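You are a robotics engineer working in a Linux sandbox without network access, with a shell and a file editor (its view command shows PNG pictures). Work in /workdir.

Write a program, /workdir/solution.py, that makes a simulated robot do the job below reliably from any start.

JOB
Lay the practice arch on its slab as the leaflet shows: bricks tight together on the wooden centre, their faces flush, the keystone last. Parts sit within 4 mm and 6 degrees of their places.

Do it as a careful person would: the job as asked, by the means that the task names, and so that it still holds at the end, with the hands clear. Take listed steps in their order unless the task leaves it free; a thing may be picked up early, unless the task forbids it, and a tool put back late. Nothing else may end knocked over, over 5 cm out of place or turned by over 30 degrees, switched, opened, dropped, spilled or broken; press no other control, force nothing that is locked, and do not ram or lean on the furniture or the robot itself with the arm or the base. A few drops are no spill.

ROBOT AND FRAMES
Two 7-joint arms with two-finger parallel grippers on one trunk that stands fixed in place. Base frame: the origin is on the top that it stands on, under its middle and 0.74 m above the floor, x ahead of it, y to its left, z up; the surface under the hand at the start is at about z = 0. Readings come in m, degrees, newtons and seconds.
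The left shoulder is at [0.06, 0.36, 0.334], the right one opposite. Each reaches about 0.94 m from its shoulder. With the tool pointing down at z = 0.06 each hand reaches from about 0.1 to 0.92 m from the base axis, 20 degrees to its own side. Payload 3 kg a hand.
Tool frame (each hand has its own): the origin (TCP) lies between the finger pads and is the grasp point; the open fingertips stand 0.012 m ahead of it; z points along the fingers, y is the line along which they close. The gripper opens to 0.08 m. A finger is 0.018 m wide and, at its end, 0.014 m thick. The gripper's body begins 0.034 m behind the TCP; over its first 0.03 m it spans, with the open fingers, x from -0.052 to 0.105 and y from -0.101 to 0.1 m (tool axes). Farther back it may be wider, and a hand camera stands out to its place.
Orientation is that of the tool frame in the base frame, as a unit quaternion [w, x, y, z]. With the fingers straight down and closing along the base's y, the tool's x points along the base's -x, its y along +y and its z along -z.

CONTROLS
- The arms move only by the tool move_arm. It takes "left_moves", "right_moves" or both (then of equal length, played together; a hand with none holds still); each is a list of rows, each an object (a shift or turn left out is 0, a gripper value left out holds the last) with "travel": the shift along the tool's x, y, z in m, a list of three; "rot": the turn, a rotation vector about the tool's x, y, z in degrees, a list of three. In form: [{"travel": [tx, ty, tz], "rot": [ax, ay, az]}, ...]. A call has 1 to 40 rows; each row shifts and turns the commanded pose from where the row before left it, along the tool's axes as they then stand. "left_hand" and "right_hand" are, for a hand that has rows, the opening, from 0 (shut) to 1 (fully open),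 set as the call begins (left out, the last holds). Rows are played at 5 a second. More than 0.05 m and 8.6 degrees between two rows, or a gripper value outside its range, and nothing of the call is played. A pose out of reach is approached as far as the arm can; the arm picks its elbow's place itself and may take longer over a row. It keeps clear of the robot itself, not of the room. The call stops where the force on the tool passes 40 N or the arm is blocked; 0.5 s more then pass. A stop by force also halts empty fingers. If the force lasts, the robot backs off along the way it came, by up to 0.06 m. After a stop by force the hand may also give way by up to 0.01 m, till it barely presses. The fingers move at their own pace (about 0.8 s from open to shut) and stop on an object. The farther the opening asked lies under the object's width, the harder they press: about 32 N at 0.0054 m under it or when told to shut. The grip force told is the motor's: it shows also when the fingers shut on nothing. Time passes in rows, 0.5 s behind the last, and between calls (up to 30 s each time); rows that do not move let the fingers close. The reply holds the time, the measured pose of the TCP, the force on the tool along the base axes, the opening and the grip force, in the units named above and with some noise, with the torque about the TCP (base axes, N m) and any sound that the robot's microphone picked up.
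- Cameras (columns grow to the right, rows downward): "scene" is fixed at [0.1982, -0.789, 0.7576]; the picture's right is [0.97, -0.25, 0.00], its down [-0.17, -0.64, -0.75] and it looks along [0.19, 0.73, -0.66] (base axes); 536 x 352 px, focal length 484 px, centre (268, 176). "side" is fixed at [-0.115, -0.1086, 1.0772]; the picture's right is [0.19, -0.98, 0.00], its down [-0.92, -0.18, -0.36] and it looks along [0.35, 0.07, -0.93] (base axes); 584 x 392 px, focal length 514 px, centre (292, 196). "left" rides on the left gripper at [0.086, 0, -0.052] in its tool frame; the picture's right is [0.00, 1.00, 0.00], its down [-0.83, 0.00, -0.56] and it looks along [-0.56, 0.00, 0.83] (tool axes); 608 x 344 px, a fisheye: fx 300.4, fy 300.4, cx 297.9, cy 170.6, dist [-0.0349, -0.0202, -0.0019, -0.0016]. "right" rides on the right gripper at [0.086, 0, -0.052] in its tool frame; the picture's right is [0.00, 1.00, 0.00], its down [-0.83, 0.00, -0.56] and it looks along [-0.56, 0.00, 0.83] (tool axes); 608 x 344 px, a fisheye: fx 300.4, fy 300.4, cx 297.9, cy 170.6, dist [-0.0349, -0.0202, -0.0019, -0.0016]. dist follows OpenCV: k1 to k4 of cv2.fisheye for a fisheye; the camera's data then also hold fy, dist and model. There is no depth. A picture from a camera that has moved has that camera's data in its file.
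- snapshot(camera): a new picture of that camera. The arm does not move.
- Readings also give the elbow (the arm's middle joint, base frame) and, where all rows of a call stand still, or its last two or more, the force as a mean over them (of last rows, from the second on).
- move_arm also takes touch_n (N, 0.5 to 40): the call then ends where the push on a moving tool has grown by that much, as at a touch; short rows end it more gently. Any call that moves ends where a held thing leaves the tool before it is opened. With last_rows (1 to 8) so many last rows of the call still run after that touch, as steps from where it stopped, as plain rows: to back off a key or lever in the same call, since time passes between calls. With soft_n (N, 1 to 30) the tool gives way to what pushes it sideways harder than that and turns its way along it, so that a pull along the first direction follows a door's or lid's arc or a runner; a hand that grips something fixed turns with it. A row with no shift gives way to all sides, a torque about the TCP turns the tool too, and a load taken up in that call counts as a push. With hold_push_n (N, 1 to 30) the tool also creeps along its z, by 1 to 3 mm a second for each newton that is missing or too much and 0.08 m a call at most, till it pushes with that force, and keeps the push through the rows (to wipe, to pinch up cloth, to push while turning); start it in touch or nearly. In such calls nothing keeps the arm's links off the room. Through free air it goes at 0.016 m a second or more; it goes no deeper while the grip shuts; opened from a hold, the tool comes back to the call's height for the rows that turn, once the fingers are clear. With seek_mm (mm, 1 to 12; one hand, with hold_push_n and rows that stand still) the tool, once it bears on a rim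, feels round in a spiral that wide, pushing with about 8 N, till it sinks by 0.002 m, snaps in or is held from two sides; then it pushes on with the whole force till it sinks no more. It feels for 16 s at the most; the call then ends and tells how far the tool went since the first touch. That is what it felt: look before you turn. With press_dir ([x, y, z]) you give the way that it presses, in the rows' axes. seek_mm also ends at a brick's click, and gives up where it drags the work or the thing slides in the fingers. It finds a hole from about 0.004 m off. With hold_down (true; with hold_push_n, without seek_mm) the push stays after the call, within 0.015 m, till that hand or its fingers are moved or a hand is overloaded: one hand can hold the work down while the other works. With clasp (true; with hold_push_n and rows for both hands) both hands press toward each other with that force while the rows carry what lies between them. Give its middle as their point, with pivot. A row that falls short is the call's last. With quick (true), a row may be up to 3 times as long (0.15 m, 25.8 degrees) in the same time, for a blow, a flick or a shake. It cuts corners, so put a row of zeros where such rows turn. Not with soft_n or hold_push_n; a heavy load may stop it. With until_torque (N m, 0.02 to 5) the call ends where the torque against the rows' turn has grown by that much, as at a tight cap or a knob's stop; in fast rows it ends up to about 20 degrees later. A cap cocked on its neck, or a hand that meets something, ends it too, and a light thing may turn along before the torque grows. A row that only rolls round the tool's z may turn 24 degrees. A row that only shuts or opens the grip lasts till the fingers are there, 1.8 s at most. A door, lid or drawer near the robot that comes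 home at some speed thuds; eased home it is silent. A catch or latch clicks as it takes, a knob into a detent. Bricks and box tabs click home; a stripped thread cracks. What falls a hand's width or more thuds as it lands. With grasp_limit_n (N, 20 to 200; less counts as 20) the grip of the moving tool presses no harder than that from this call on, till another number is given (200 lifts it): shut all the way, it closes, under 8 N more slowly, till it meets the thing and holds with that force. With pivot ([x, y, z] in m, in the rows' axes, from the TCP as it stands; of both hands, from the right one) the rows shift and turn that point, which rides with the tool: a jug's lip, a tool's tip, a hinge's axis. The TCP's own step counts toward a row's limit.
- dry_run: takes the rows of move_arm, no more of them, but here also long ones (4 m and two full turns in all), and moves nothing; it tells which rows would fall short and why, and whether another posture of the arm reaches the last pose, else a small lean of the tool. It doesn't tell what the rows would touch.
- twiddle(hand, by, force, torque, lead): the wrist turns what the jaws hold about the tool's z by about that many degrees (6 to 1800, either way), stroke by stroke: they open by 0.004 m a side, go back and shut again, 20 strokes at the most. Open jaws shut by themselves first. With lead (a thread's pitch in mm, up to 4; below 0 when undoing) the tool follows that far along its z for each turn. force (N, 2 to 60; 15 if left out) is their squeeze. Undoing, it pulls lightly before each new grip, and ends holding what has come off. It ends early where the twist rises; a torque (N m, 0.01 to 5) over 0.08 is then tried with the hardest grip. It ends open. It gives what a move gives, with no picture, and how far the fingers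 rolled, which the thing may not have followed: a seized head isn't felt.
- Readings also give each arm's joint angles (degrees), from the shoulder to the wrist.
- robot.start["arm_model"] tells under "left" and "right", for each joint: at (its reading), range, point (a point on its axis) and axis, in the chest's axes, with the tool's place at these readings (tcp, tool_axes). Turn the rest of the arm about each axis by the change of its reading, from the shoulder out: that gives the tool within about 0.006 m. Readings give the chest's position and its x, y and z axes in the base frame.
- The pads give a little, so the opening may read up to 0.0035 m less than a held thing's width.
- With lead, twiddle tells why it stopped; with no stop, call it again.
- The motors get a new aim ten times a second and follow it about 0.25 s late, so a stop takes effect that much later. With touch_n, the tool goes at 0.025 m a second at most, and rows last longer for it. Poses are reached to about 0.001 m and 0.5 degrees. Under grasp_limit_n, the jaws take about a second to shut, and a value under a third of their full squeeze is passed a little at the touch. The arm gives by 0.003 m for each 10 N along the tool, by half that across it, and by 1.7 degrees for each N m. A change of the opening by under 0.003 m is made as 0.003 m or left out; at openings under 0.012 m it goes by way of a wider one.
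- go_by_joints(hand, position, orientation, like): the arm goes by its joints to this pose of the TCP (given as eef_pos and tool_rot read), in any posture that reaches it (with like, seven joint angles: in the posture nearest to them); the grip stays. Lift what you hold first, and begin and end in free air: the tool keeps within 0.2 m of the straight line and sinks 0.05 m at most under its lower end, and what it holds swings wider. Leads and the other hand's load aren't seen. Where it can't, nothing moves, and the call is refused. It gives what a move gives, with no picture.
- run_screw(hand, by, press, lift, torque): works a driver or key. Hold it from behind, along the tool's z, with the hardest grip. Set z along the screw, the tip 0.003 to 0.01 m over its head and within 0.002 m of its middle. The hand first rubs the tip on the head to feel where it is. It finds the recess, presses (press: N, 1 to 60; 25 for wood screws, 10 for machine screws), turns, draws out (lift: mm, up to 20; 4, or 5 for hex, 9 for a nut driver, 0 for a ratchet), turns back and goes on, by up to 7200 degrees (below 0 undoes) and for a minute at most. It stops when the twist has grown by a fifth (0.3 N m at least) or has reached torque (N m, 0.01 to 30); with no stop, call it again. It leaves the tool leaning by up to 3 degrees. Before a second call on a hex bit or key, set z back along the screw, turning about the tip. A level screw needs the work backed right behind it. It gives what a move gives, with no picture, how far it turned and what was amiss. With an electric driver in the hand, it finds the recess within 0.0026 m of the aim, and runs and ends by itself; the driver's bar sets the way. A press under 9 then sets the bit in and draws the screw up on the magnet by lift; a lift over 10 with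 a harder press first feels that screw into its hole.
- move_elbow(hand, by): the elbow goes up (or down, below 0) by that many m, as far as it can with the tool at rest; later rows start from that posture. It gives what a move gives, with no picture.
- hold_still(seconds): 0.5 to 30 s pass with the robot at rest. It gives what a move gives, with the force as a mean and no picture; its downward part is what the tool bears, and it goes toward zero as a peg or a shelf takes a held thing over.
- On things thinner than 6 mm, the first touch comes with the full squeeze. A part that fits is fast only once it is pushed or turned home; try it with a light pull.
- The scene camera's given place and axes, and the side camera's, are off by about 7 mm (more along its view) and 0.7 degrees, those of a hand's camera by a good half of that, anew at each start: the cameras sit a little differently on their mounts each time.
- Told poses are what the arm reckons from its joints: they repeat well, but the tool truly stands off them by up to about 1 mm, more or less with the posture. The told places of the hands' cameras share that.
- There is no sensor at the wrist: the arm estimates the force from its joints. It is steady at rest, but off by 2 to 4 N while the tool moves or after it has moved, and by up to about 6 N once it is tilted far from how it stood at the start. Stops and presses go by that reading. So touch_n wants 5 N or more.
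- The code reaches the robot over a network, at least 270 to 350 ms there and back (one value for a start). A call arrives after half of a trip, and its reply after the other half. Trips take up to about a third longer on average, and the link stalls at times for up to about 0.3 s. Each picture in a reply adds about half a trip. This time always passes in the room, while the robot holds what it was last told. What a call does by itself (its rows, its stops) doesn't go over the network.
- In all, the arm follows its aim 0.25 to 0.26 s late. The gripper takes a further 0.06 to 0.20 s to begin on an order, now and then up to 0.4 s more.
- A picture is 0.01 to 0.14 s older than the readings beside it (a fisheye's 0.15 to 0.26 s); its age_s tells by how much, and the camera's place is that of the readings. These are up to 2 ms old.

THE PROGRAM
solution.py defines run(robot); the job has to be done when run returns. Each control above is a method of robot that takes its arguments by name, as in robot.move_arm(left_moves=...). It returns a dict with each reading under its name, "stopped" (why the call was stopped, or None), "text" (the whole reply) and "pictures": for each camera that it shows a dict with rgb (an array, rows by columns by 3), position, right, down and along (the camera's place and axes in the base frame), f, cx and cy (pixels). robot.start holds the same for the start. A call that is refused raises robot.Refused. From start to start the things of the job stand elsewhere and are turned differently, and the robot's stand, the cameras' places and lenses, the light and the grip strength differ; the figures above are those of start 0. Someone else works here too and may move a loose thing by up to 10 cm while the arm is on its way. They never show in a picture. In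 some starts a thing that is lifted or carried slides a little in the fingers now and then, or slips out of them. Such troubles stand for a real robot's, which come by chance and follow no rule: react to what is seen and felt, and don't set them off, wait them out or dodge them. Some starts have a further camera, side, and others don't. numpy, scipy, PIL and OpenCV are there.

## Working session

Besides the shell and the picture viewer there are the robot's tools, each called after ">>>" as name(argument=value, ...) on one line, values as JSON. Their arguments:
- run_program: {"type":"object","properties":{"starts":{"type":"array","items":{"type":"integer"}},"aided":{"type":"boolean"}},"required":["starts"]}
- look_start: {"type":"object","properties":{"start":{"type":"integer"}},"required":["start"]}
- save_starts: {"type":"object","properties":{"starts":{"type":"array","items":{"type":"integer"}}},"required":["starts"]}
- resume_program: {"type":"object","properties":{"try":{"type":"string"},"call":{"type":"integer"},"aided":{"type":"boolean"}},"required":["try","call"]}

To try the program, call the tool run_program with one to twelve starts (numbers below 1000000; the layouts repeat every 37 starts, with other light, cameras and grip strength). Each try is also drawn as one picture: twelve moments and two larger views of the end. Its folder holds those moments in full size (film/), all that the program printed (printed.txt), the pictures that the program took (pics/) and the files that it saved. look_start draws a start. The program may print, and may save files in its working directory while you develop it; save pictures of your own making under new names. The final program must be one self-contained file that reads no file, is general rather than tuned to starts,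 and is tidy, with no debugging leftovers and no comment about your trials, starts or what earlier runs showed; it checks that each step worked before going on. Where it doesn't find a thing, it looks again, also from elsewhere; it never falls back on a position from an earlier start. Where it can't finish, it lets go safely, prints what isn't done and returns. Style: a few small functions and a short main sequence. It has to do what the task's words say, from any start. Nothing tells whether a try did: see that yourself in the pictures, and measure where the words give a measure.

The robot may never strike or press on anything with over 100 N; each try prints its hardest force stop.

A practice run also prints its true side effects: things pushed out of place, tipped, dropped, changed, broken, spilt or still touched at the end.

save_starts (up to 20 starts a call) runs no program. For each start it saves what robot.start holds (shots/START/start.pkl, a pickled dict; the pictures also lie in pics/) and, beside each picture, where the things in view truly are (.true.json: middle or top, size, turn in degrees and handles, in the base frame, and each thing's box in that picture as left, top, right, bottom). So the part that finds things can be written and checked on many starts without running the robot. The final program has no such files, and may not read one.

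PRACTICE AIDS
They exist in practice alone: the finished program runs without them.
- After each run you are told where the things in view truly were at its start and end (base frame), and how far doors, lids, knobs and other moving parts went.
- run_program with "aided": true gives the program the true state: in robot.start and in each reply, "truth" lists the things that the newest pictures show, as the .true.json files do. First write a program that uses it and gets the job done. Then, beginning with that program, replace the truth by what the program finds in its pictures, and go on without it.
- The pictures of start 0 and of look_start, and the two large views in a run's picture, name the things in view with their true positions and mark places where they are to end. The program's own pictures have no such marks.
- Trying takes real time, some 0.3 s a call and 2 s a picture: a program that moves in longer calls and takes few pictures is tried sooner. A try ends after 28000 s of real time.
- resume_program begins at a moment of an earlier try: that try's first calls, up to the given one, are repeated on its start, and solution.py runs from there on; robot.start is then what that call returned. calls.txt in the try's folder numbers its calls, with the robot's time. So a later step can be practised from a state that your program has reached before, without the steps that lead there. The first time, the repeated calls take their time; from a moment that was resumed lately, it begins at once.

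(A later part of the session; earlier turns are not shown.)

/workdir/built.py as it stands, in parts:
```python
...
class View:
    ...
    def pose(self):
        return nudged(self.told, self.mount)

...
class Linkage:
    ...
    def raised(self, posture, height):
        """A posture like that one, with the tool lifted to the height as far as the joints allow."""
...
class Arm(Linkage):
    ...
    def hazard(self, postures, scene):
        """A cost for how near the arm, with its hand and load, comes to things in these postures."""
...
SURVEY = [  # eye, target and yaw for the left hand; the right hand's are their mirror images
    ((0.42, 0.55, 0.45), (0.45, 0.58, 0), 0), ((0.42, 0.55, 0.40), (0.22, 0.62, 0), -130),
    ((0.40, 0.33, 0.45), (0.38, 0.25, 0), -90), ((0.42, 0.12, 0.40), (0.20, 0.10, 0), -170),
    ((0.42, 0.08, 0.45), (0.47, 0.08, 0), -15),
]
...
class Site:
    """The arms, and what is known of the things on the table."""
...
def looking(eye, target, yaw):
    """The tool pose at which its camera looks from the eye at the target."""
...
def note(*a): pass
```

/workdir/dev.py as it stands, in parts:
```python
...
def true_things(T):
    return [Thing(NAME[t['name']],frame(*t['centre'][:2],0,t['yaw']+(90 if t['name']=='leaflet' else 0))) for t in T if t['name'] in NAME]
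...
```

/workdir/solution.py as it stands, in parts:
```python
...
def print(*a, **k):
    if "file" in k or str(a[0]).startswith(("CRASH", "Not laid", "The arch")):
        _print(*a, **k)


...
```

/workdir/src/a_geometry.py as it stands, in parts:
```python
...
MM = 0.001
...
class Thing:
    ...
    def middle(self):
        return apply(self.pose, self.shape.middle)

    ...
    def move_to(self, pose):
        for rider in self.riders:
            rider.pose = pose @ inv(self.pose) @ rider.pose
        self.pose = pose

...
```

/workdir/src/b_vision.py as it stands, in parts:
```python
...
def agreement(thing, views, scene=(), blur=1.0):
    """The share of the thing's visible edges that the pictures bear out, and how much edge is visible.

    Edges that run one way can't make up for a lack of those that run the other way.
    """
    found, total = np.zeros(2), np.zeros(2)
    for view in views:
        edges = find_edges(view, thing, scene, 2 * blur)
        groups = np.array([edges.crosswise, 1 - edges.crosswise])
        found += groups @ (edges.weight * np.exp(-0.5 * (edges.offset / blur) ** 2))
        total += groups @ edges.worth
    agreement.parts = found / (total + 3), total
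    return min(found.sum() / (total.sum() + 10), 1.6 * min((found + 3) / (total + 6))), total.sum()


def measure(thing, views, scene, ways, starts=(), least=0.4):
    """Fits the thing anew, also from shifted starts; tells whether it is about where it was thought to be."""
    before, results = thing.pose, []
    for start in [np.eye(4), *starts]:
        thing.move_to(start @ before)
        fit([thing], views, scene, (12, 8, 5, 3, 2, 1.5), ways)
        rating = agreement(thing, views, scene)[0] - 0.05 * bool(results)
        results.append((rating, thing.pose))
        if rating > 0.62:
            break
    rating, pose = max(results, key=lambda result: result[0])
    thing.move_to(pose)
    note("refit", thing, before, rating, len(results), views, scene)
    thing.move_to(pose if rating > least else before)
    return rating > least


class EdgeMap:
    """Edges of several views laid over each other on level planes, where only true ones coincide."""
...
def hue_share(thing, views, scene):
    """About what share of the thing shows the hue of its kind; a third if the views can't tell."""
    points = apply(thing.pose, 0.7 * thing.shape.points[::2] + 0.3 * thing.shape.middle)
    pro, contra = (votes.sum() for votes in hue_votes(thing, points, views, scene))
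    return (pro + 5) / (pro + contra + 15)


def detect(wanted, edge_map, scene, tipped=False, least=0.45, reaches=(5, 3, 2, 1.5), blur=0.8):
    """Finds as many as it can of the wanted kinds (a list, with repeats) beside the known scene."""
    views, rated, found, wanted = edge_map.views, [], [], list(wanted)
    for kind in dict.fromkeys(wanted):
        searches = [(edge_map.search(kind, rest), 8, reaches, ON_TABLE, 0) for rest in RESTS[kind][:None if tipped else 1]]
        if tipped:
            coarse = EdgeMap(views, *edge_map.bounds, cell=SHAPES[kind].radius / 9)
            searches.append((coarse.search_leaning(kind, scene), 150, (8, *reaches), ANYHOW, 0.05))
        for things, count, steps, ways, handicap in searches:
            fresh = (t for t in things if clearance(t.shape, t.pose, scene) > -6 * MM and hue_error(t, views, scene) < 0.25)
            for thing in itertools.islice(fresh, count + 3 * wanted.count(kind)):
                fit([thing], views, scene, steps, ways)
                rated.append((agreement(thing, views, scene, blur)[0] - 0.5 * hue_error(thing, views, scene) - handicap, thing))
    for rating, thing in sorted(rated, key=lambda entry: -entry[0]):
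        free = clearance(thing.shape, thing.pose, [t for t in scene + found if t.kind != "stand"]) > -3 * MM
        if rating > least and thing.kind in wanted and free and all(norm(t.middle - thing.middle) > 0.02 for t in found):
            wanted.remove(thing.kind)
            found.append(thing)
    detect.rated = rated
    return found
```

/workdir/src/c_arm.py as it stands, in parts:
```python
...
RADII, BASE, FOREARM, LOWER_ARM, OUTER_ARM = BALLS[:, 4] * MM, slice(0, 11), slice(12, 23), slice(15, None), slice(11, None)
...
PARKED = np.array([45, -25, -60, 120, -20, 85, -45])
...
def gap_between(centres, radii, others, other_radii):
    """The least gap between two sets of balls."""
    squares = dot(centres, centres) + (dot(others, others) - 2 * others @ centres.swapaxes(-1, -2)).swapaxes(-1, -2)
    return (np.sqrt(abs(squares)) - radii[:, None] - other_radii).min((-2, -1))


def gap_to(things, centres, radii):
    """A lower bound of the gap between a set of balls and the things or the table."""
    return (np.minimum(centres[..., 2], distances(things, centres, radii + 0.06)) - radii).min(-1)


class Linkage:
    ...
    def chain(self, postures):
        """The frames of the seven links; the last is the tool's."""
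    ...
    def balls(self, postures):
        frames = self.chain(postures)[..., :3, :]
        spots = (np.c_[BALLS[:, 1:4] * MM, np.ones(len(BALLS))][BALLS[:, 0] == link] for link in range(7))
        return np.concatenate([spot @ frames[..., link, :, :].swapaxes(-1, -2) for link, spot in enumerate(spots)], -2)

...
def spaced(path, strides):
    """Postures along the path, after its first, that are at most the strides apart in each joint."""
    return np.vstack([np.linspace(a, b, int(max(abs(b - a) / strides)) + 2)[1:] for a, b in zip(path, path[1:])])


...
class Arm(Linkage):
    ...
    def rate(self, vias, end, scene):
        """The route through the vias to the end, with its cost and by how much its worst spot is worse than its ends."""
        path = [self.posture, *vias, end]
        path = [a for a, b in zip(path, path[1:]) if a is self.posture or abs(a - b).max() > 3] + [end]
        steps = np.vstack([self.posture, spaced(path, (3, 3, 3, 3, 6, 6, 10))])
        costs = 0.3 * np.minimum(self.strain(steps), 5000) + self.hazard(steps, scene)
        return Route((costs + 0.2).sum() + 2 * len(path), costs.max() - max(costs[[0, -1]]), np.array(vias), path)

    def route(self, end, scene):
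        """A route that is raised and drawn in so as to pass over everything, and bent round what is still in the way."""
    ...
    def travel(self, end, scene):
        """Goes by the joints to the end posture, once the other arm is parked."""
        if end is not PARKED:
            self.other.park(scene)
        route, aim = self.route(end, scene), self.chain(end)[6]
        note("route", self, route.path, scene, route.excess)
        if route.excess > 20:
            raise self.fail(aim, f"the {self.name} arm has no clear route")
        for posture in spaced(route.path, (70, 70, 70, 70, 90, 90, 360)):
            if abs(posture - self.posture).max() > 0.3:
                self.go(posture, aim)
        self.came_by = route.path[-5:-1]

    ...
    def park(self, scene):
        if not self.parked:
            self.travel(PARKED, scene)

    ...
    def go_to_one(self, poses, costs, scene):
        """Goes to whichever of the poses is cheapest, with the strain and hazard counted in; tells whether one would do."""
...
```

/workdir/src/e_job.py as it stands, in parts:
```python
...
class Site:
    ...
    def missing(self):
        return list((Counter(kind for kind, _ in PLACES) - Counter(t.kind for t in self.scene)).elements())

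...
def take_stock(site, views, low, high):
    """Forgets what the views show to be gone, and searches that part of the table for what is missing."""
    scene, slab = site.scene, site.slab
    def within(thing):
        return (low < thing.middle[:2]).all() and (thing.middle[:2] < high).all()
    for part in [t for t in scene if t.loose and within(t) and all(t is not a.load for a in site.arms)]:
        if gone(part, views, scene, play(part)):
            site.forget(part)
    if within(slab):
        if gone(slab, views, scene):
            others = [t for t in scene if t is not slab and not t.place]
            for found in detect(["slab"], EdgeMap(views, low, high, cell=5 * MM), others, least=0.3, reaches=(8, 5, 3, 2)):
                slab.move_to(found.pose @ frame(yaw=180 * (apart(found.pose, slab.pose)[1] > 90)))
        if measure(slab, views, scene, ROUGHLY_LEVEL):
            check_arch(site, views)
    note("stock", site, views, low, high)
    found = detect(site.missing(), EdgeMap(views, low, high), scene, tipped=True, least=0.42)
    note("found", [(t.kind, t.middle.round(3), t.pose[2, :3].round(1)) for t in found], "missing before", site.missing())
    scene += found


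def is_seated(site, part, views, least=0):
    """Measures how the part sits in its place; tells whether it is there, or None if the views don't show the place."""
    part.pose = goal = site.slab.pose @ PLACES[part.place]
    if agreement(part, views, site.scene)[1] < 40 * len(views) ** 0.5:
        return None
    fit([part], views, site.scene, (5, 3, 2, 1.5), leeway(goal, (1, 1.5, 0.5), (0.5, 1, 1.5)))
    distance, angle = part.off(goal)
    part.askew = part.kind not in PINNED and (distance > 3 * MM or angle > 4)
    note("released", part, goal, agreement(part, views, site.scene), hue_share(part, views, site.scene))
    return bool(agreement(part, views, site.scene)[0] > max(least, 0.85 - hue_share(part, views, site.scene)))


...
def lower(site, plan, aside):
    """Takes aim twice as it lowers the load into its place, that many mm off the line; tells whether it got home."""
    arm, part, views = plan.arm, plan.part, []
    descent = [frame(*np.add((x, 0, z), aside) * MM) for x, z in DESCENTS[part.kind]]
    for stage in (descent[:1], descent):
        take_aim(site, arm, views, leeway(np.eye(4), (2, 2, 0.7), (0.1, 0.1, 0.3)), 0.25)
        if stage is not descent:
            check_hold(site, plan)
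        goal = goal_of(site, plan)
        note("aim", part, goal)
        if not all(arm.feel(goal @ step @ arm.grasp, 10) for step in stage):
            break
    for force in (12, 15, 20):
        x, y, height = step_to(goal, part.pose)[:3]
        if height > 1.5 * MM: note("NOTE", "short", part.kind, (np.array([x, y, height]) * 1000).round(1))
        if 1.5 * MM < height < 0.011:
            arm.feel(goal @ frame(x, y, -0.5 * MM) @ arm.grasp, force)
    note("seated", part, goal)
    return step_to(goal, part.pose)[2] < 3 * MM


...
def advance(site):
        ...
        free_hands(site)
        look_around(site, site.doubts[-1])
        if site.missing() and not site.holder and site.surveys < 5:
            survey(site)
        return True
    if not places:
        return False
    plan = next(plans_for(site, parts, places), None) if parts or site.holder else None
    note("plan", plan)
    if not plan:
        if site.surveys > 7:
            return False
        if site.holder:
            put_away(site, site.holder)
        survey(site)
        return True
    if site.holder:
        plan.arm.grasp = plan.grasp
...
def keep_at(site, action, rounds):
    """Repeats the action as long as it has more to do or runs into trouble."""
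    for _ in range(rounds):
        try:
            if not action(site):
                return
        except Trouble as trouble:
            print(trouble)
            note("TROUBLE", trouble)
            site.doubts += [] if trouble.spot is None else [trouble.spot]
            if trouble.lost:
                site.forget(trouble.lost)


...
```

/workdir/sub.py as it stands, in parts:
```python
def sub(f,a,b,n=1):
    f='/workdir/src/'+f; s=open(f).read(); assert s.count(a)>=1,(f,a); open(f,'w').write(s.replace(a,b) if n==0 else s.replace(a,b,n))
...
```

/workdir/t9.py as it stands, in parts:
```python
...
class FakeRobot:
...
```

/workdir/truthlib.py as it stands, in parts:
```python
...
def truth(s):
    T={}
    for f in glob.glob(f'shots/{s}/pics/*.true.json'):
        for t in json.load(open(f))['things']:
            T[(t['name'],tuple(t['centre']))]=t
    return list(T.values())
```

```bash
cd /workdir && sed -n 44,56p src/b_vision.py; head -30 runs/025_start40*/log.txt | cut -c1-200
```

```text
        return ~hidden


Edges = namedtuple("Edges", "points slope offset weight worth crosswise")


def find_edges(view, thing, scene, reach):
    """Looks within reach pixels of the thing's visible edges for edges in the picture."""
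    shape, eye = thing.shape, view.pose[:3, 3]
    sight = unit(apply(inv(thing.pose), eye) - shape.points)
    low, high = np.sort([(shape.first * sight).sum(1), (shape.second * sight).sum(1)], axis=0)
    points = apply(thing.pose, shape.points)
    pixels, shown = view.project(points)
   2.5 c2 v-1 PLAN none
   2.5 c2 v-1 route right 4 strain 6 hazard 3084 excess 20 [ 45 -25 -60 120 -20  85 -45]
  13.0 c6 v-1 route left 5 strain 0 hazard 4 excess 0 [ 69  -7 -85 112 -18  97 -11]
  21.0 c11 v0 route left 3 strain 3 hazard 0 excess 0 [ -16  -44   -1  163  -40   58 -136]
  27.7 c15 v1 route left 3 strain 3 hazard 0 excess 0 [ 19 -30   6 143 -18  80 -62]
  32.2 c18 v2 route left 3 strain 0 hazard 0 excess 0 [  50  -32   -6  149  -10   62 -121]
  36.5 c21 v3 route left 3 strain 0 hazard 0 excess 0 [ 92  19 -67 100  19 101   6]
  42.3 c24 v4 route left 5 strain 0 hazard 0 excess 0 [ 45 -25 -60 120 -20  85 -45]
  49.8 c27 v4 route right 3 strain 0 hazard 0 excess 0 [ 69  -7 -85 112 -18  97 -11]
  53.1 c30 v5 route right 3 strain 3 hazard 0 excess 0 [ -16  -44   -1  163  -40   58 -136]
  59.8 c34 v6 route right 3 strain 3 hazard 0 excess 0 [ 19 -30   6 143 -18  80 -62]
  64.4 c37 v7 route right 3 strain 0 hazard 0 excess 0 [  50  -32   -6  149  -10   62 -121]
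  68.6 c40 v8 route right 3 strain 0 hazard 0 excess 0 [ 92  19 -67 100  19 101   6]
  74.5 c43 v9 PLAN right centre [ 0.472 -0.533  0.   ] -> [ 0.348 -0.434  0.027] ('centre', 0) cost 9.0 grasp [ 0.  0. 50.] lean/pitch [0. 8.] x AXISy rest 0 skew 8
 100.2 c44 v9 route right 4 strain 1 hazard 2 excess 1 [ 76  33 -87 152  64  31  17]
 105.4 c48 v10 refit centre (-0.8 0.7 1.0 | 0.0 -0.0 -0.0) rating 0.81 n1 [0.81 0.85] [ 75. 102.] z 1.0
 109.3 c49 v10    mv right F [-2.7, -0.1, 0.3] w 0.0581 0.1 q [ 56  34 -65 147  76  25   8]
 110.6 c51 v11 refit centre (0.0 0.2 -0.1 | 0.0 -0.0 -0.0) rating 0.82 n1 [0.86 0.81] [135. 189.] z 0.9
 113.7 c52 v11    mv right F [-0.9, 0.1, -0.4] w 0.0581 0.1 q [ 47  40 -55 142  86  25   1]
 115.5 c53 v11    mv right F [-1.6, -0.1, 1.1] w 0.048 23.5 q [ 47  40 -55 142  86  25   2]
 118.8 c56 v12    truth arch centre [0.474, -0.532, 0.082] 98.0 8
 118.8 c56 v12 refit centre (1.0 0.6 -1.9 | -0.0 0.1 -0.1) rating 0.78 n1 [0.83 0.79] [48. 60.] z 50.5
 118.8 c56 v12 route right 3 strain 1 hazard 3 excess 0 [  45  -29  -65  161  -42   41 -161]
 128.5 c61 v13    truth arch centre [0.411, -0.436, 0.152] -1.0 8
 128.5 c61 v13 refit centre (-0.0 0.2 -0.0 | 0.4 -0.0 0.2) rating 0.68 n1 [0.71 0.7 ] [48. 60.] z 120.1
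 128.5 c61 v13 refit slab (-0.1 0.1 0.6 | -0.0 0.0 -0.0) rating 0.72 n1 [0.72 0.73] [108. 234.] z 0.6
 128.5 c61 v13 route right 5 strain 5 hazard 1 excess 0 [ -56  -17   48  170   45   30 -139]
 137.6 c67 v14    truth arch centre [0.349, -0.436, 0.101] -91.0 1
 137.6 c67 v14 refit centre (0.0 -0.2 -0.0 | -0.3 0.1 -0.1) rating 0.79 n1 [0.86 0.78] [48. 60.] z 68.7
 137.6 c67 v14 AIM centre (-0.2 0.9 41.3 | -0.5 -0.1 -0.1) 
```

```bash
cd /workdir && cp -r src src_v7 && cat > t42.py <<'E'
from t9 import *
for s in range(37):
    site=Site(FakeRobot(s)); T=true_things(truth(s)); L=[t for t in T if t.kind=='leaflet']
    out=[]
    for a in site.arms:
        top=a.raised(a.posture,.38)
        out.append('%s %s q %s hz %.0f/%.0f'%(a.name[0],a.pose[:3,3].round(2),a.posture.round().astype(int),a.hazard(a.posture[None],site.scene)[0],a.hazard(top[None],site.scene)[0]))
    print(s,*out,'leaf',[ (t.pose[:2,3].round(2)) for t in L])
E
export OMP_NUM_THREADS=1; python t42.py | sed 's/  */ /g'
```

```text
0 l [0.56 0.07 0.25] q [ 36 9 -6 119 1 52 29] hz 1/0 r [ 0.56 -0.37 0.33] q [ -2 -8 1 128 0 60 -1] hz 0/0 leaf [array([0.62, 0.01])]
1 l [0.59 0.17 0.28] q [ 16 5 4 120 0 55 20] hz 2/1 r [ 0.51 -0.28 0.28] q [ 5 -11 5 139 1 52 9] hz 0/0 leaf [array([ 0.63, -0.03])]
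2 l [0.51 0.28 0.28] q [ 5 -12 5 139 1 52 9] hz 0/0 r [ 0.51 -0.23 0.31] q [ 10 -13 6 136 2 57 15] hz 0/0 leaf [array([0.63, 0.08])]
3 l [ 0.6 -0.1 0.31] q [38 30 4 79 -2 70 42] hz 5/5 r [ 0.07 -0.78 0.26] q [-88 -16 -1 148 0 48 -88] hz 3056/3130 leaf [array([ 0.62, -0.46])]
4 l [0.58 0.15 0.25] q [ 16 7 6 122 -1 51 23] hz 1/0 r [ 0.57 -0.26 0.35] q [ 5 -6 6 122 1 64 11] hz 0/0 leaf [array([ 0.65, -0.22])]
5 l [0.53 0.08 0.31] q [ 25 1 6 120 0 59 31] hz 0/0 r [ 0.46 -0.32 0.3 ] q [ 3 -24 3 148 1 56 5] hz 0/0 leaf [array([ 0.62, -0.09])]
6 l [0.54 0.15 0.27] q [ 18 0 6 128 0 52 24] hz 1/0 r [ 0.44 -0.35 0.34] q [ 2 -30 0 147 0 63 2] hz 0/0 leaf [array([0.62, 0.02])]
7 l [0.57 0.11 0.25] q [ 23 8 4 120 -1 52 27] hz 1/0 r [ 0.61 -0.31 0.29] q [ 4 3 1 122 0 56 5] hz 4/3 leaf [array([ 0.64, -0.02])]
8 l [0.55 0.12 0.25] q [ 69 7 -43 125 6 50 22] hz 1/0 r [ 0.57 -0.3 0.31] q [ 4 -4 3 126 0 57 7] hz 0/0 leaf [array([0.64, 0.06])]
9 l [0.48 0.29 0.29] q [ 5 -19 4 145 2 54 8] hz 0/0 r [ 0.55 -0.16 0.31] q [ 16 -2 6 125 0 57 22] hz 0/0 leaf [array([0.64, 0.05])]
10 l [0.56 0.01 0.3 ] q [ 31 12 4 108 -1 60 36] hz 0/0 r [ 0.53 -0.4 0.32] q [ -6 -11 1 134 0 58 -5] hz 0/0 leaf [array([ 0.65, -0. ])]
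11 l [0.5 0.27 0.28] q [ 6 -14 6 141 2 52 10] hz 0/0 r [ 0.52 -0.26 0.35] q [ 6 -15 6 132 2 63 11] hz 0/0 leaf [array([ 0.65, -0.02])]
12 l [0.56 0.1 0.35] q [ 22 1 6 114 0 65 28] hz 0/0 r [ 0.5 -0.35 0.31] q [ 2 -17 0 140 0 57 2] hz 0/0 leaf [array([ 0.64, -0.02])]
13 l [0.55 0.18 0.28] q [ 14 -1 6 127 0 54 20] hz 1/0 r [ 0.46 -0.26 0.31] q [ 2 -23 12 146 6 57 10] hz 0/0 leaf [array([ 0.65, -0.02])]
14 l [0.66 0.13 0.26] q [ 15 20 7 102 -3 58 23] hz 1249/1186 r [ 0.5 -0.3 0.32] q [ 3 -16 4 138 1 58 6] hz 0/0 leaf [array([ 0.64, -0.02])]
15 l [0.54 0.16 0.3 ] q [ 17 -3 5 127 0 57 22] hz 0/0 r [ 0.49 -0.24 0.3 ] q [ 8 -16 8 141 3 55 14] hz 0/0 leaf [array([0.64, 0.06])]
16 l [0.53 0.23 0.31] q [ 10 -9 5 132 1 57 14] hz 0/0 r [ 0.66 -0.21 0.27] q [ 10 16 5 107 -2 58 15] hz 965/917 leaf [array([0.65, 0.01])]
17 l [0.51 0.42 0.3 ] q [ -9 -14 1 140 0 54 -8] hz 0/0 r [ 0.64 -0.02 0.3 ] q [26 24 6 90 -2 66 32] hz 414/391 leaf [array([0.57, 0.03])]
18 l [0.58 0.04 0.29] q [ 28 14 4 107 -1 59 32] hz 2/1 r [ 0.49 -0.31 0.31] q [ 2 -18 4 142 2 56 5] hz 0/0 leaf [array([ 0.62, -0.01])]
19 l [0.61 0.1 0.34] q [ 22 10 4 105 -1 65 26] hz 7/7 r [ 0.41 -0.33 0.31] q [ 1 -35 3 155 2 60 3] hz 0/0 leaf [array([ 0.64, -0.07])]
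20 l [ 0.56 -0.06 0.31] q [36 19 4 96 -2 65 41] hz 0/0 r [ 0.42 -0.49 0.3 ] q [-22 -27 1 151 1 56 -21] hz 0/0 leaf [array([ 0.62, -0.2 ])]
21 l [0.49 0.18 0.29] q [ -7 -12 29 137 7 54 17] hz 0/0 r [ 0.53 -0.25 0.25] q [ 8 -5 5 138 1 47 13] hz 1/0 leaf [array([0.64, 0.07])]
22 l [0.5 0.45 0.29] q [-13 -14 2 141 0 53 -12] hz 0/0 r [0.49 0. 0.32] q [ 36 2 5 116 0 61 41] hz 0/0 leaf [array([0.57, 0.15])]
23 l [ 0.55 -0.01 0.32] q [ 32 12 4 105 -1 63 37] hz 0/0 r [ 0.07 -0.78 0.28] q [-89 -19 0 146 0 52 -89] hz 3047/3095 leaf [array([0.64, 0.22])]
24 l [0.63 0.19 0.25] q [ 12 13 5 114 -1 53 17] hz 450/379 r [ 0.56 -0.31 0.29] q [ 3 -6 3 131 0 54 6] hz 1/0 leaf [array([0.64, 0. ])]
25 l [ 0.64 -0.03 0.27] q [33 30 2 85 -1 65 34] hz 851/803 r [ 0.35 -0.42 0.32] q [ 2 -48 -14 162 -11 66 -3] hz 0/0 leaf [array([ 0.64, -0.22])]
26 l [0.62 0.11 0.34] q [ 20 10 4 104 -1 66 24] hz 138/129 r [ 0.55 -0.38 0.31] q [ -3 -7 1 131 0 56 -2] hz 0/0 leaf [array([ 0.65, -0.03])]
27 l [ 0.6 -0.01 0.29] q [30 21 5 97 -2 63 36] hz 6/5 r [ 0.41 -0.51 0.36] q [-23 -31 0 146 0 66 -23] hz 0/0 leaf [array([ 0.62, -0.29])]
28 l [0.55 0.09 0.33] q [ 24 3 5 115 0 62 29] hz 0/0 r [ 0.48 -0.4 0.35] q [ -6 -22 1 139 0 63 -5] hz 0/0 leaf [array([0.64, 0.08])]
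29 l [0.64 0.15 0.29] q [ 14 14 6 107 -2 60 21] hz 722/684 r [ 0.51 -0.39 0.29] q [ -5 -14 1 140 0 53 -4] hz 0/0 leaf [array([ 0.63, -0.16])]
30 l [0.62 0.31 0.35] q [ 5 2 0 114 0 64 5] hz 109/103 r [ 0.52 -0.12 0.35] q [ 23 -6 5 123 1 63 28] hz 0/0 leaf [array([0.64, 0. ])]
31 l [0.58 0.12 0.35] q [ 21 4 4 111 0 65 25] hz 1/1 r [ 0.57 -0.37 0.33] q [ -1 -7 1 126 0 60 -1] hz 0/0 leaf [array([0.64, 0.02])]
32 l [0.51 0.32 0.25] q [ 2 -10 4 143 1 48 5] hz 0/0 r [ 0.56 -0.09 0.31] q [ 24 4 5 117 0 59 29] hz 0/0 leaf [array([ 0.64, -0.02])]
33 l [ 0.54 -0.04 0.32] q [ 36 13 4 103 -1 64 40] hz 0/0 r [ 0.37 -0.47 0.27] q [-24 -34 4 162 3 52 -23] hz 0/0 leaf [array([ 0.62, -0.14])]
34 l [0.65 0.26 0.29] q [ 5 10 4 112 -1 58 10] hz 793/751 r [ 0.62 -0.28 0.27] q [ 6 8 2 118 0 54 9] hz 61/11 leaf [array([ 0.63, -0.05])]
35 l [0.59 0.34 0.28] q [ 1 0 1 126 0 53 2] hz 2/1 r [ 0.57 -0.17 0.35] q [ 16 -2 4 119 0 64 20] hz 0/0 leaf [array([0.64, 0.08])]
36 l [0.53 0.41 0.33] q [ -7 -13 0 134 0 59 -7] hz 0/0 r [ 0.59 -0.05 0.31] q [ 25 13 5 105 -1 62 31] hz 0/0 leaf [array([0.64, 0.08])]
```

```bash
cd /workdir && python - <<'E'
from sub import *
sub('c_arm.py','costs.max() - max(costs[[0, -1]])','costs.max() - 1.2 * max(costs[[0, -1]])')
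E
cat > t43.py <<'E'
from t9 import *
for s in range(37):
    site=Site(FakeRobot(s)); T=true_things(truth(s)); L=[Thing('stand',t.pose) for t in T if t.kind=='leaflet']
    l,r=site.arms
    for a in site.arms: a.posture=a.raised(a.posture,.38); a.pose=a.chain(a.posture)[6]
    out=[]; R=[]
    def travel(self,end,scene):
        if end is not PARKED: self.other.park(scene)
        rt=self.route(end,scene); st=np.vstack([self.posture,spaced(rt.path,(3,3,3,3,6,6,10))]); b=self.balls(st)
        g=gap_between(b[:,OUTER_ARM],RADII[OUTER_ARM],self.other.balls(self.other.posture),RADII).min()
        out.append('%s exc %.0f gap %.0f stand %.0f xmax %.2f>%.2f y %.2f'%(self.name[0],rt.excess,g*1000,1000*gap_to(L,b[:,LOWER_ARM],RADII[LOWER_ARM]).min(),(b[0,:,0]+RADII).max(),(b[...,0]+RADII).max(),(abs(b[...,1])+RADII).max()))
        self.posture=end.copy()
    Arm.travel=travel
    eye,target,yaw=SURVEY[0]
    l.go_to_one([looking(np.array(eye),target,yaw)],[0],site.scene)
    print(s,*out,sep=' | ')
E
export OMP_NUM_THREADS=1; python t43.py
```

```text
0 | r exc -0 gap 232 stand 133 xmax 0.62>0.62 y 0.64 | l exc -0 gap 426 stand 60 xmax 0.62>0.63 y 0.66
1 | r exc -0 gap 248 stand 70 xmax 0.57>0.57 y 0.64 | l exc -0 gap 521 stand 62 xmax 0.65>0.65 y 0.66
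2 | r exc -0 gap 295 stand 107 xmax 0.56>0.58 y 0.64 | l exc -0 gap 575 stand 62 xmax 0.57>0.63 y 0.66
3 | r exc -285 gap 255 stand 62 xmax 0.20>0.57 y 0.89 | l exc -1 gap 283 stand 117 xmax 0.67>0.67 y 0.66
4 | r exc -0 gap 196 stand 62 xmax 0.62>0.62 y 0.64 | l exc -0 gap 503 stand 134 xmax 0.64>0.64 y 0.66
5 | r exc -0 gap 198 stand 76 xmax 0.51>0.57 y 0.64 | l exc -0 gap 425 stand 63 xmax 0.60>0.64 y 0.66
6 | r exc -0 gap 294 stand 164 xmax 0.50>0.57 y 0.64 | l exc -0 gap 489 stand 63 xmax 0.60>0.63 y 0.66
7 | r exc -1 gap 216 stand 75 xmax 0.66>0.66 y 0.64 | l exc -0 gap 462 stand 62 xmax 0.63>0.63 y 0.66
8 | r exc -0 gap 210 stand 122 xmax 0.63>0.63 y 0.64 | l exc 0 gap 467 stand 61 xmax 0.61>0.65 y 0.66
9 | r exc -0 gap 251 stand 61 xmax 0.59>0.60 y 0.64 | l exc -0 gap 578 stand 80 xmax 0.53>0.63 y 0.66
10 | r exc -0 gap 201 stand 161 xmax 0.59>0.59 y 0.64 | l exc 0 gap 366 stand 61 xmax 0.62>0.64 y 0.66
11 | r exc -0 gap 324 stand 70 xmax 0.57>0.57 y 0.64 | l exc -0 gap 575 stand 103 xmax 0.56>0.63 y 0.66
12 | r exc -0 gap 241 stand 122 xmax 0.55>0.57 y 0.64 | l exc -0 gap 449 stand 63 xmax 0.62>0.63 y 0.66
13 | r exc -0 gap 244 stand 93 xmax 0.51>0.57 y 0.64 | l exc -0 gap 524 stand 62 xmax 0.61>0.63 y 0.66
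14 | r exc -0 gap 256 stand 90 xmax 0.56>0.57 y 0.64 | l exc -237 gap 504 stand 60 xmax 0.72>0.72 y 0.66
15 | r exc -0 gap 193 stand 108 xmax 0.54>0.57 y 0.64 | l exc -0 gap 506 stand 61 xmax 0.60>0.62 y 0.66
16 | r exc -183 gap 250 stand 62 xmax 0.71>0.71 y 0.69 | l exc -0 gap 570 stand 62 xmax 0.59>0.63 y 0.66
17 | r exc -78 gap 264 stand 29 xmax 0.69>0.69 y 0.69 | l exc -0 gap 576 stand 147 xmax 0.56>0.62 y 0.66
18 | r exc -0 gap 162 stand 107 xmax 0.54>0.57 y 0.64 | l exc -0 gap 401 stand 61 xmax 0.65>0.65 y 0.66
19 | r exc -0 gap 282 stand 126 xmax 0.46>0.57 y 0.64 | l exc -1 gap 460 stand 67 xmax 0.67>0.67 y 0.66
20 | r exc -0 gap 261 stand 131 xmax 0.48>0.57 y 0.64 | l exc 0 gap 309 stand 63 xmax 0.63>0.64 y 0.66
21 | r exc -0 gap 220 stand 107 xmax 0.57>0.58 y 0.64 | l exc 0 gap 517 stand 61 xmax 0.55>0.64 y 0.66
22 | r exc -0 gap 233 stand 67 xmax 0.53>0.61 y 0.64 | l exc -0 gap 573 stand 85 xmax 0.55>0.62 y 0.66
23 | r exc -271 gap 328 stand 324 xmax 0.20>0.57 y 0.89 | l exc 0 gap 352 stand 60 xmax 0.62>0.64 y 0.66
24 | r exc -0 gap 297 stand 97 xmax 0.61>0.61 y 0.64 | l exc -76 gap 554 stand 61 xmax 0.69>0.69 y 0.66
25 | r exc -0 gap 313 stand 120 xmax 0.40>0.57 y 0.69 | l exc -161 gap 361 stand 60 xmax 0.71>0.71 y 0.66
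26 | r exc -0 gap 287 stand 123 xmax 0.61>0.61 y 0.64 | l exc -26 gap 478 stand 60 xmax 0.68>0.68 y 0.66
27 | r exc -0 gap 331 stand 89 xmax 0.47>0.57 y 0.64 | l exc -1 gap 361 stand 67 xmax 0.67>0.67 y 0.66
28 | r exc -0 gap 280 stand 225 xmax 0.54>0.57 y 0.64 | l exc -0 gap 437 stand 61 xmax 0.62>0.63 y 0.66
29 | r exc -0 gap 357 stand 65 xmax 0.57>0.57 y 0.64 | l exc -137 gap 523 stand 89 xmax 0.70>0.70 y 0.66
30 | r exc -0 gap 231 stand 62 xmax 0.56>0.60 y 0.64 | l exc -21 gap 580 stand 82 xmax 0.68>0.68 y 0.66
31 | r exc -0 gap 272 stand 140 xmax 0.62>0.62 y 0.64 | l exc -0 gap 472 stand 61 xmax 0.65>0.65 y 0.66
32 | r exc -0 gap 198 stand 62 xmax 0.60>0.62 y 0.64 | l exc -0 gap 575 stand 130 xmax 0.56>0.63 y 0.66
33 | r exc -0 gap 269 stand 174 xmax 0.43>0.57 y 0.69 | l exc 0 gap 318 stand 62 xmax 0.61>0.64 y 0.66
34 | r exc -2 gap 327 stand 61 xmax 0.68>0.68 y 0.66 | l exc -150 gap 574 stand 85 xmax 0.70>0.70 y 0.66
35 | r exc -0 gap 300 stand 60 xmax 0.61>0.62 y 0.64 | l exc -0 gap 580 stand 64 xmax 0.65>0.65 y 0.66
36 | r exc -0 gap 262 stand 63 xmax 0.64>0.64 y 0.65 | l exc -0 gap 582 stand 118 xmax 0.58>0.62 y 0.66
```

```bash
cd /workdir && python - <<'E'
from sub import *
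sub('b_vision.py','    agreement.parts = found / (total + 3), total\n','')
sub('b_vision.py','''    thing.move_to(pose)
    note("refit", thing, before, rating, len(results), views, scene)
''','')
sub('b_vision.py','    detect.rated = rated\n','')
sub('c_arm.py','        note("route", self, route.path, scene, route.excess)\n','')
sub('e_job.py','''    note("stock", site, views, low, high)
    found = detect(site.missing(), EdgeMap(views, low, high), scene, tipped=True, least=0.42)
    note("found", [(t.kind, t.middle.round(3), t.pose[2, :3].round(1)) for t in found], "missing before", site.missing())
    scene += found
''','''    scene += detect(site.missing(), EdgeMap(views, low, high), scene, tipped=True, least=0.42)
''')
sub('e_job.py','    note("released", part, goal, agreement(part, views, site.scene), hue_share(part, views, site.scene))\n','')
sub('e_job.py','        note("aim", part, goal)\n','')
sub('e_job.py','        if height > 1.5 * MM: note("NOTE", "short", part.kind, (np.array([x, y, height]) * 1000).round(1))\n','')
sub('e_job.py','    note("seated", part, goal)\n','')
sub('e_job.py','    note("plan", plan)\n','')
sub('e_job.py','            note("TROUBLE", trouble)\n','')
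E
grep -n "note(" src/[a-e]*; awk 'length>120{print FILENAME":"FNR": "length}' src/[a-e]*.py | wc -l; awk 'length>120{print FILENAME":"FNR": "$0}' src/[a-e]*.py; python -m pyflakes --version; python -m black --version
```

```text
41
src/a_geometry.py:59:     return norm(pose[:3, 3] - other[:3, 3]) < 0.03 and (pose[:3, :3] * other[:3, :3]).sum() > 1 + 2 * np.cos(np.radians(angle))
src/a_geometry.py:134:         solids += [block(s * 161.2, s * 166.4, -19.5, 19.5, 26.4, 82.5), block(-59.8, 59.8, s * 26.6, s * 30.6, 26.4, 32.8),
src/b_vision.py:200:                         for level, (i, j), phase in zip(levels, shifts, phases_of(along[upper], turn))).real / len(upper)
src/b_vision.py:215:         errors = np.array([norm(hues_at(spots[keep], view, view.beside(None, scene)) - HUES[kind], axis=1) for view in self.views])
src/b_vision.py:231:             score = (volume.take(starts[:, None] + shifts) @ phases_of(shape.along[upper], pose)).real / (len(upper) + 1)
src/b_vision.py:236:             known = (thing.off(twin) for other in tried if norm(other.middle - thing.middle) < 2.1 * cell for twin in other.pose @ TWINS[kind])
src/b_vision.py:242: TUMBLES = np.array([frame(yaw=yaw, roll=np.degrees(np.arccos(0.99 - turn / 50))) @ frame(yaw=137.5 * turn)  # evenly spread
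src/b_vision.py:296:         searches = [(edge_map.search(kind, rest), 8, reaches, ON_TABLE, 0) for rest in RESTS[kind][:None if tipped else 1]]
src/b_vision.py:301:             fresh = (t for t in things if clearance(t.shape, t.pose, scene) > -6 * MM and hue_error(t, views, scene) < 0.25)
src/b_vision.py:304:                 rated.append((agreement(thing, views, scene, blur)[0] - 0.5 * hue_error(thing, views, scene) - handicap, thing))
src/b_vision.py:307:         if rating > least and thing.kind in wanted and free and all(norm(t.middle - thing.middle) > 0.02 for t in found):
src/c_arm.py:10:     (0, 0, 0, -290, 80), (0, 0, 0, -230, 70), (0, 0, 0, -170, 62), (0, 0, -10, -110, 60), (0, 0, -45, -55, 56), (0, 0, -72, 0, 58),
src/c_arm.py:15:     (6, 0, 0, -115, 47), (6, 0, 58, -130, 32), (6, 0, 72, -85, 34), (6, 0, -72, -85, 34), (6, 0, 82, -52, 21), (6, 0, -82, -52, 21),
src/c_arm.py:18: RADII, BASE, FOREARM, LOWER_ARM, OUTER_ARM = BALLS[:, 4] * MM, slice(0, 11), slice(12, 23), slice(15, None), slice(11, None)
src/c_arm.py:86:         bend = np.arctan2(-dot(line, back), dot(line, z)) - np.arccos(np.cos(slant) / np.hypot(dot(line, back), dot(line, z)))
src/c_arm.py:92:         angles = [np.arctan2(rise * north, rise * east), np.sign(rise) * np.arccos(up), np.arctan(hinge[..., 2:] / rise), elbow,
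src/c_arm.py:217:         """The route through the vias to the end, with its cost and by how much its worst spot is worse than its ends."""
src/c_arm.py:225:         """A route that is raised and drawn in so as to pass over everything, and bent round what is still in the way."""
src/c_arm.py:226:         ups = [[self.raised(posture, height) for posture in (self.posture, end)] for height in np.arange(0.12, 0.35, 0.055)]
src/c_arm.py:233:             bend = DICE.normal(0, DICE.uniform(3, 25), 7) * (DICE.random(7) < 0.5) * (DICE.random((len(best.vias), 1)) < 0.5)
src/c_arm.py:260:             self.move(frame(*0.05 * unit((0.42, 0.15 * self.side, 0.4) - self.pose[:3, 3])) @ self.pose)  # toward open air
src/c_arm.py:274:         """Goes to whichever of the poses is cheapest, with the strain and hazard counted in; tells whether one would do."""
src/c_arm.py:276:         costs = self.strain(postures) + np.array([c + 99 * self.has_failed(pose) for c, pose in zip(costs, poses)])[:, None]
src/d_plan.py:69:     """The tool's poses as it takes or leaves a part: from where it stands off, in to the part, to where that is lifted."""
src/d_plan.py:96:     """A rough sieve: those of the plans that keep the hand out of things at that end, and the arm's strain under the limit."""
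src/d_plan.py:98:         own, others = [plan for plan in plans if plan.arm is arm and plan.part is part], [t for t in scene if t is not part]
src/d_plan.py:105:         yield from (plan._replace(cost=plan.cost + cost) for plan, cost in zip(own, costs[numbers.ravel()]) if plan.cost + cost < limit)
src/d_plan.py:158:         grasps = [(cost, grasp) for cost, grasp in all_grasps(part.kind) if rest[2] @ grasp[:, 2] < -0.42 and over_table(rest @ grasp) > 0]
src/d_plan.py:185:             if clearance(part.shape, goal, others) < room or any(abs(goal[:2, 3] - (low + high) / 2) > (high - low) / 2 + 0.01):
src/d_plan.py:187:             plans = [Plan(cost + abs(slant) / 10, arm, part, before @ tool, against @ tool, goal, None) for cost, tool in PUSHES for arm in site.arms]
src/d_plan.py:188:             yield from itertools.islice(ranked(plans, [taking, halfway, leaving], site.scene, limit), int(length > 0.03))
src/d_plan.py:220:         yield from (plan for plan in rightings(site, part, limit) if leads_to(plan, advances, site, part, places, limit))
src/d_plan.py:243:             plans = itertools.chain(shiftings(site, other, RESTS[other.kind][:other.rest + 1], limit), pushings(site, other, limit))
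src/d_plan.py:253:     strays = [t for t in site.scene if t.loose and t.rest == len(RESTS[t.kind]) and clearance(t.shape, t.pose, laid) < 0.01]
src/d_plan.py:265:                 yield from (plan for plan in openings(site, part, limit) if leads_to(plan, takings, site, part, limit - 8))
src/e_job.py:104:         eyes = [apply(frame(*spot, yaw=bearing + swing), np.array([0.13, 0, height])) for swing in (0, 35, -35) for height in (0.3, 0.4)]
src/e_job.py:122:     return agreement(thing, views, scene)[1] > 40 * len(views) ** 0.5 and not measure(thing, views, scene, ways, least=least)
src/e_job.py:136:             for found in detect(["slab"], EdgeMap(views, low, high, cell=5 * MM), others, least=0.3, reaches=(8, 5, 3, 2)):
src/e_job.py:172:     (0, 7, 0), (7, 0, 0), (-7, 0, 0), (0, 0, 12), (0, 0, -12), (0, 14, 0), (0, -7, 0), (0, 7, 25), (0, 7, -25), (0, 0, 40), (0, 0, -40)]]
src/e_job.py:184:         arm.unseen = 0 if measure(arm.load, [view], scene, leeway(view.tool, (3, 1, 3), (3, 4, 2)), starts) else arm.unseen + 1
src/e_job.py:238:     if (distance > 5 * MM or angle > 6) and crowding(arm, plan.part, goal_of(site, plan), arm.grasp, plan.place, site.scene) > 45:
python3.13: No module named pyflakes
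python3.13: No module named black
```

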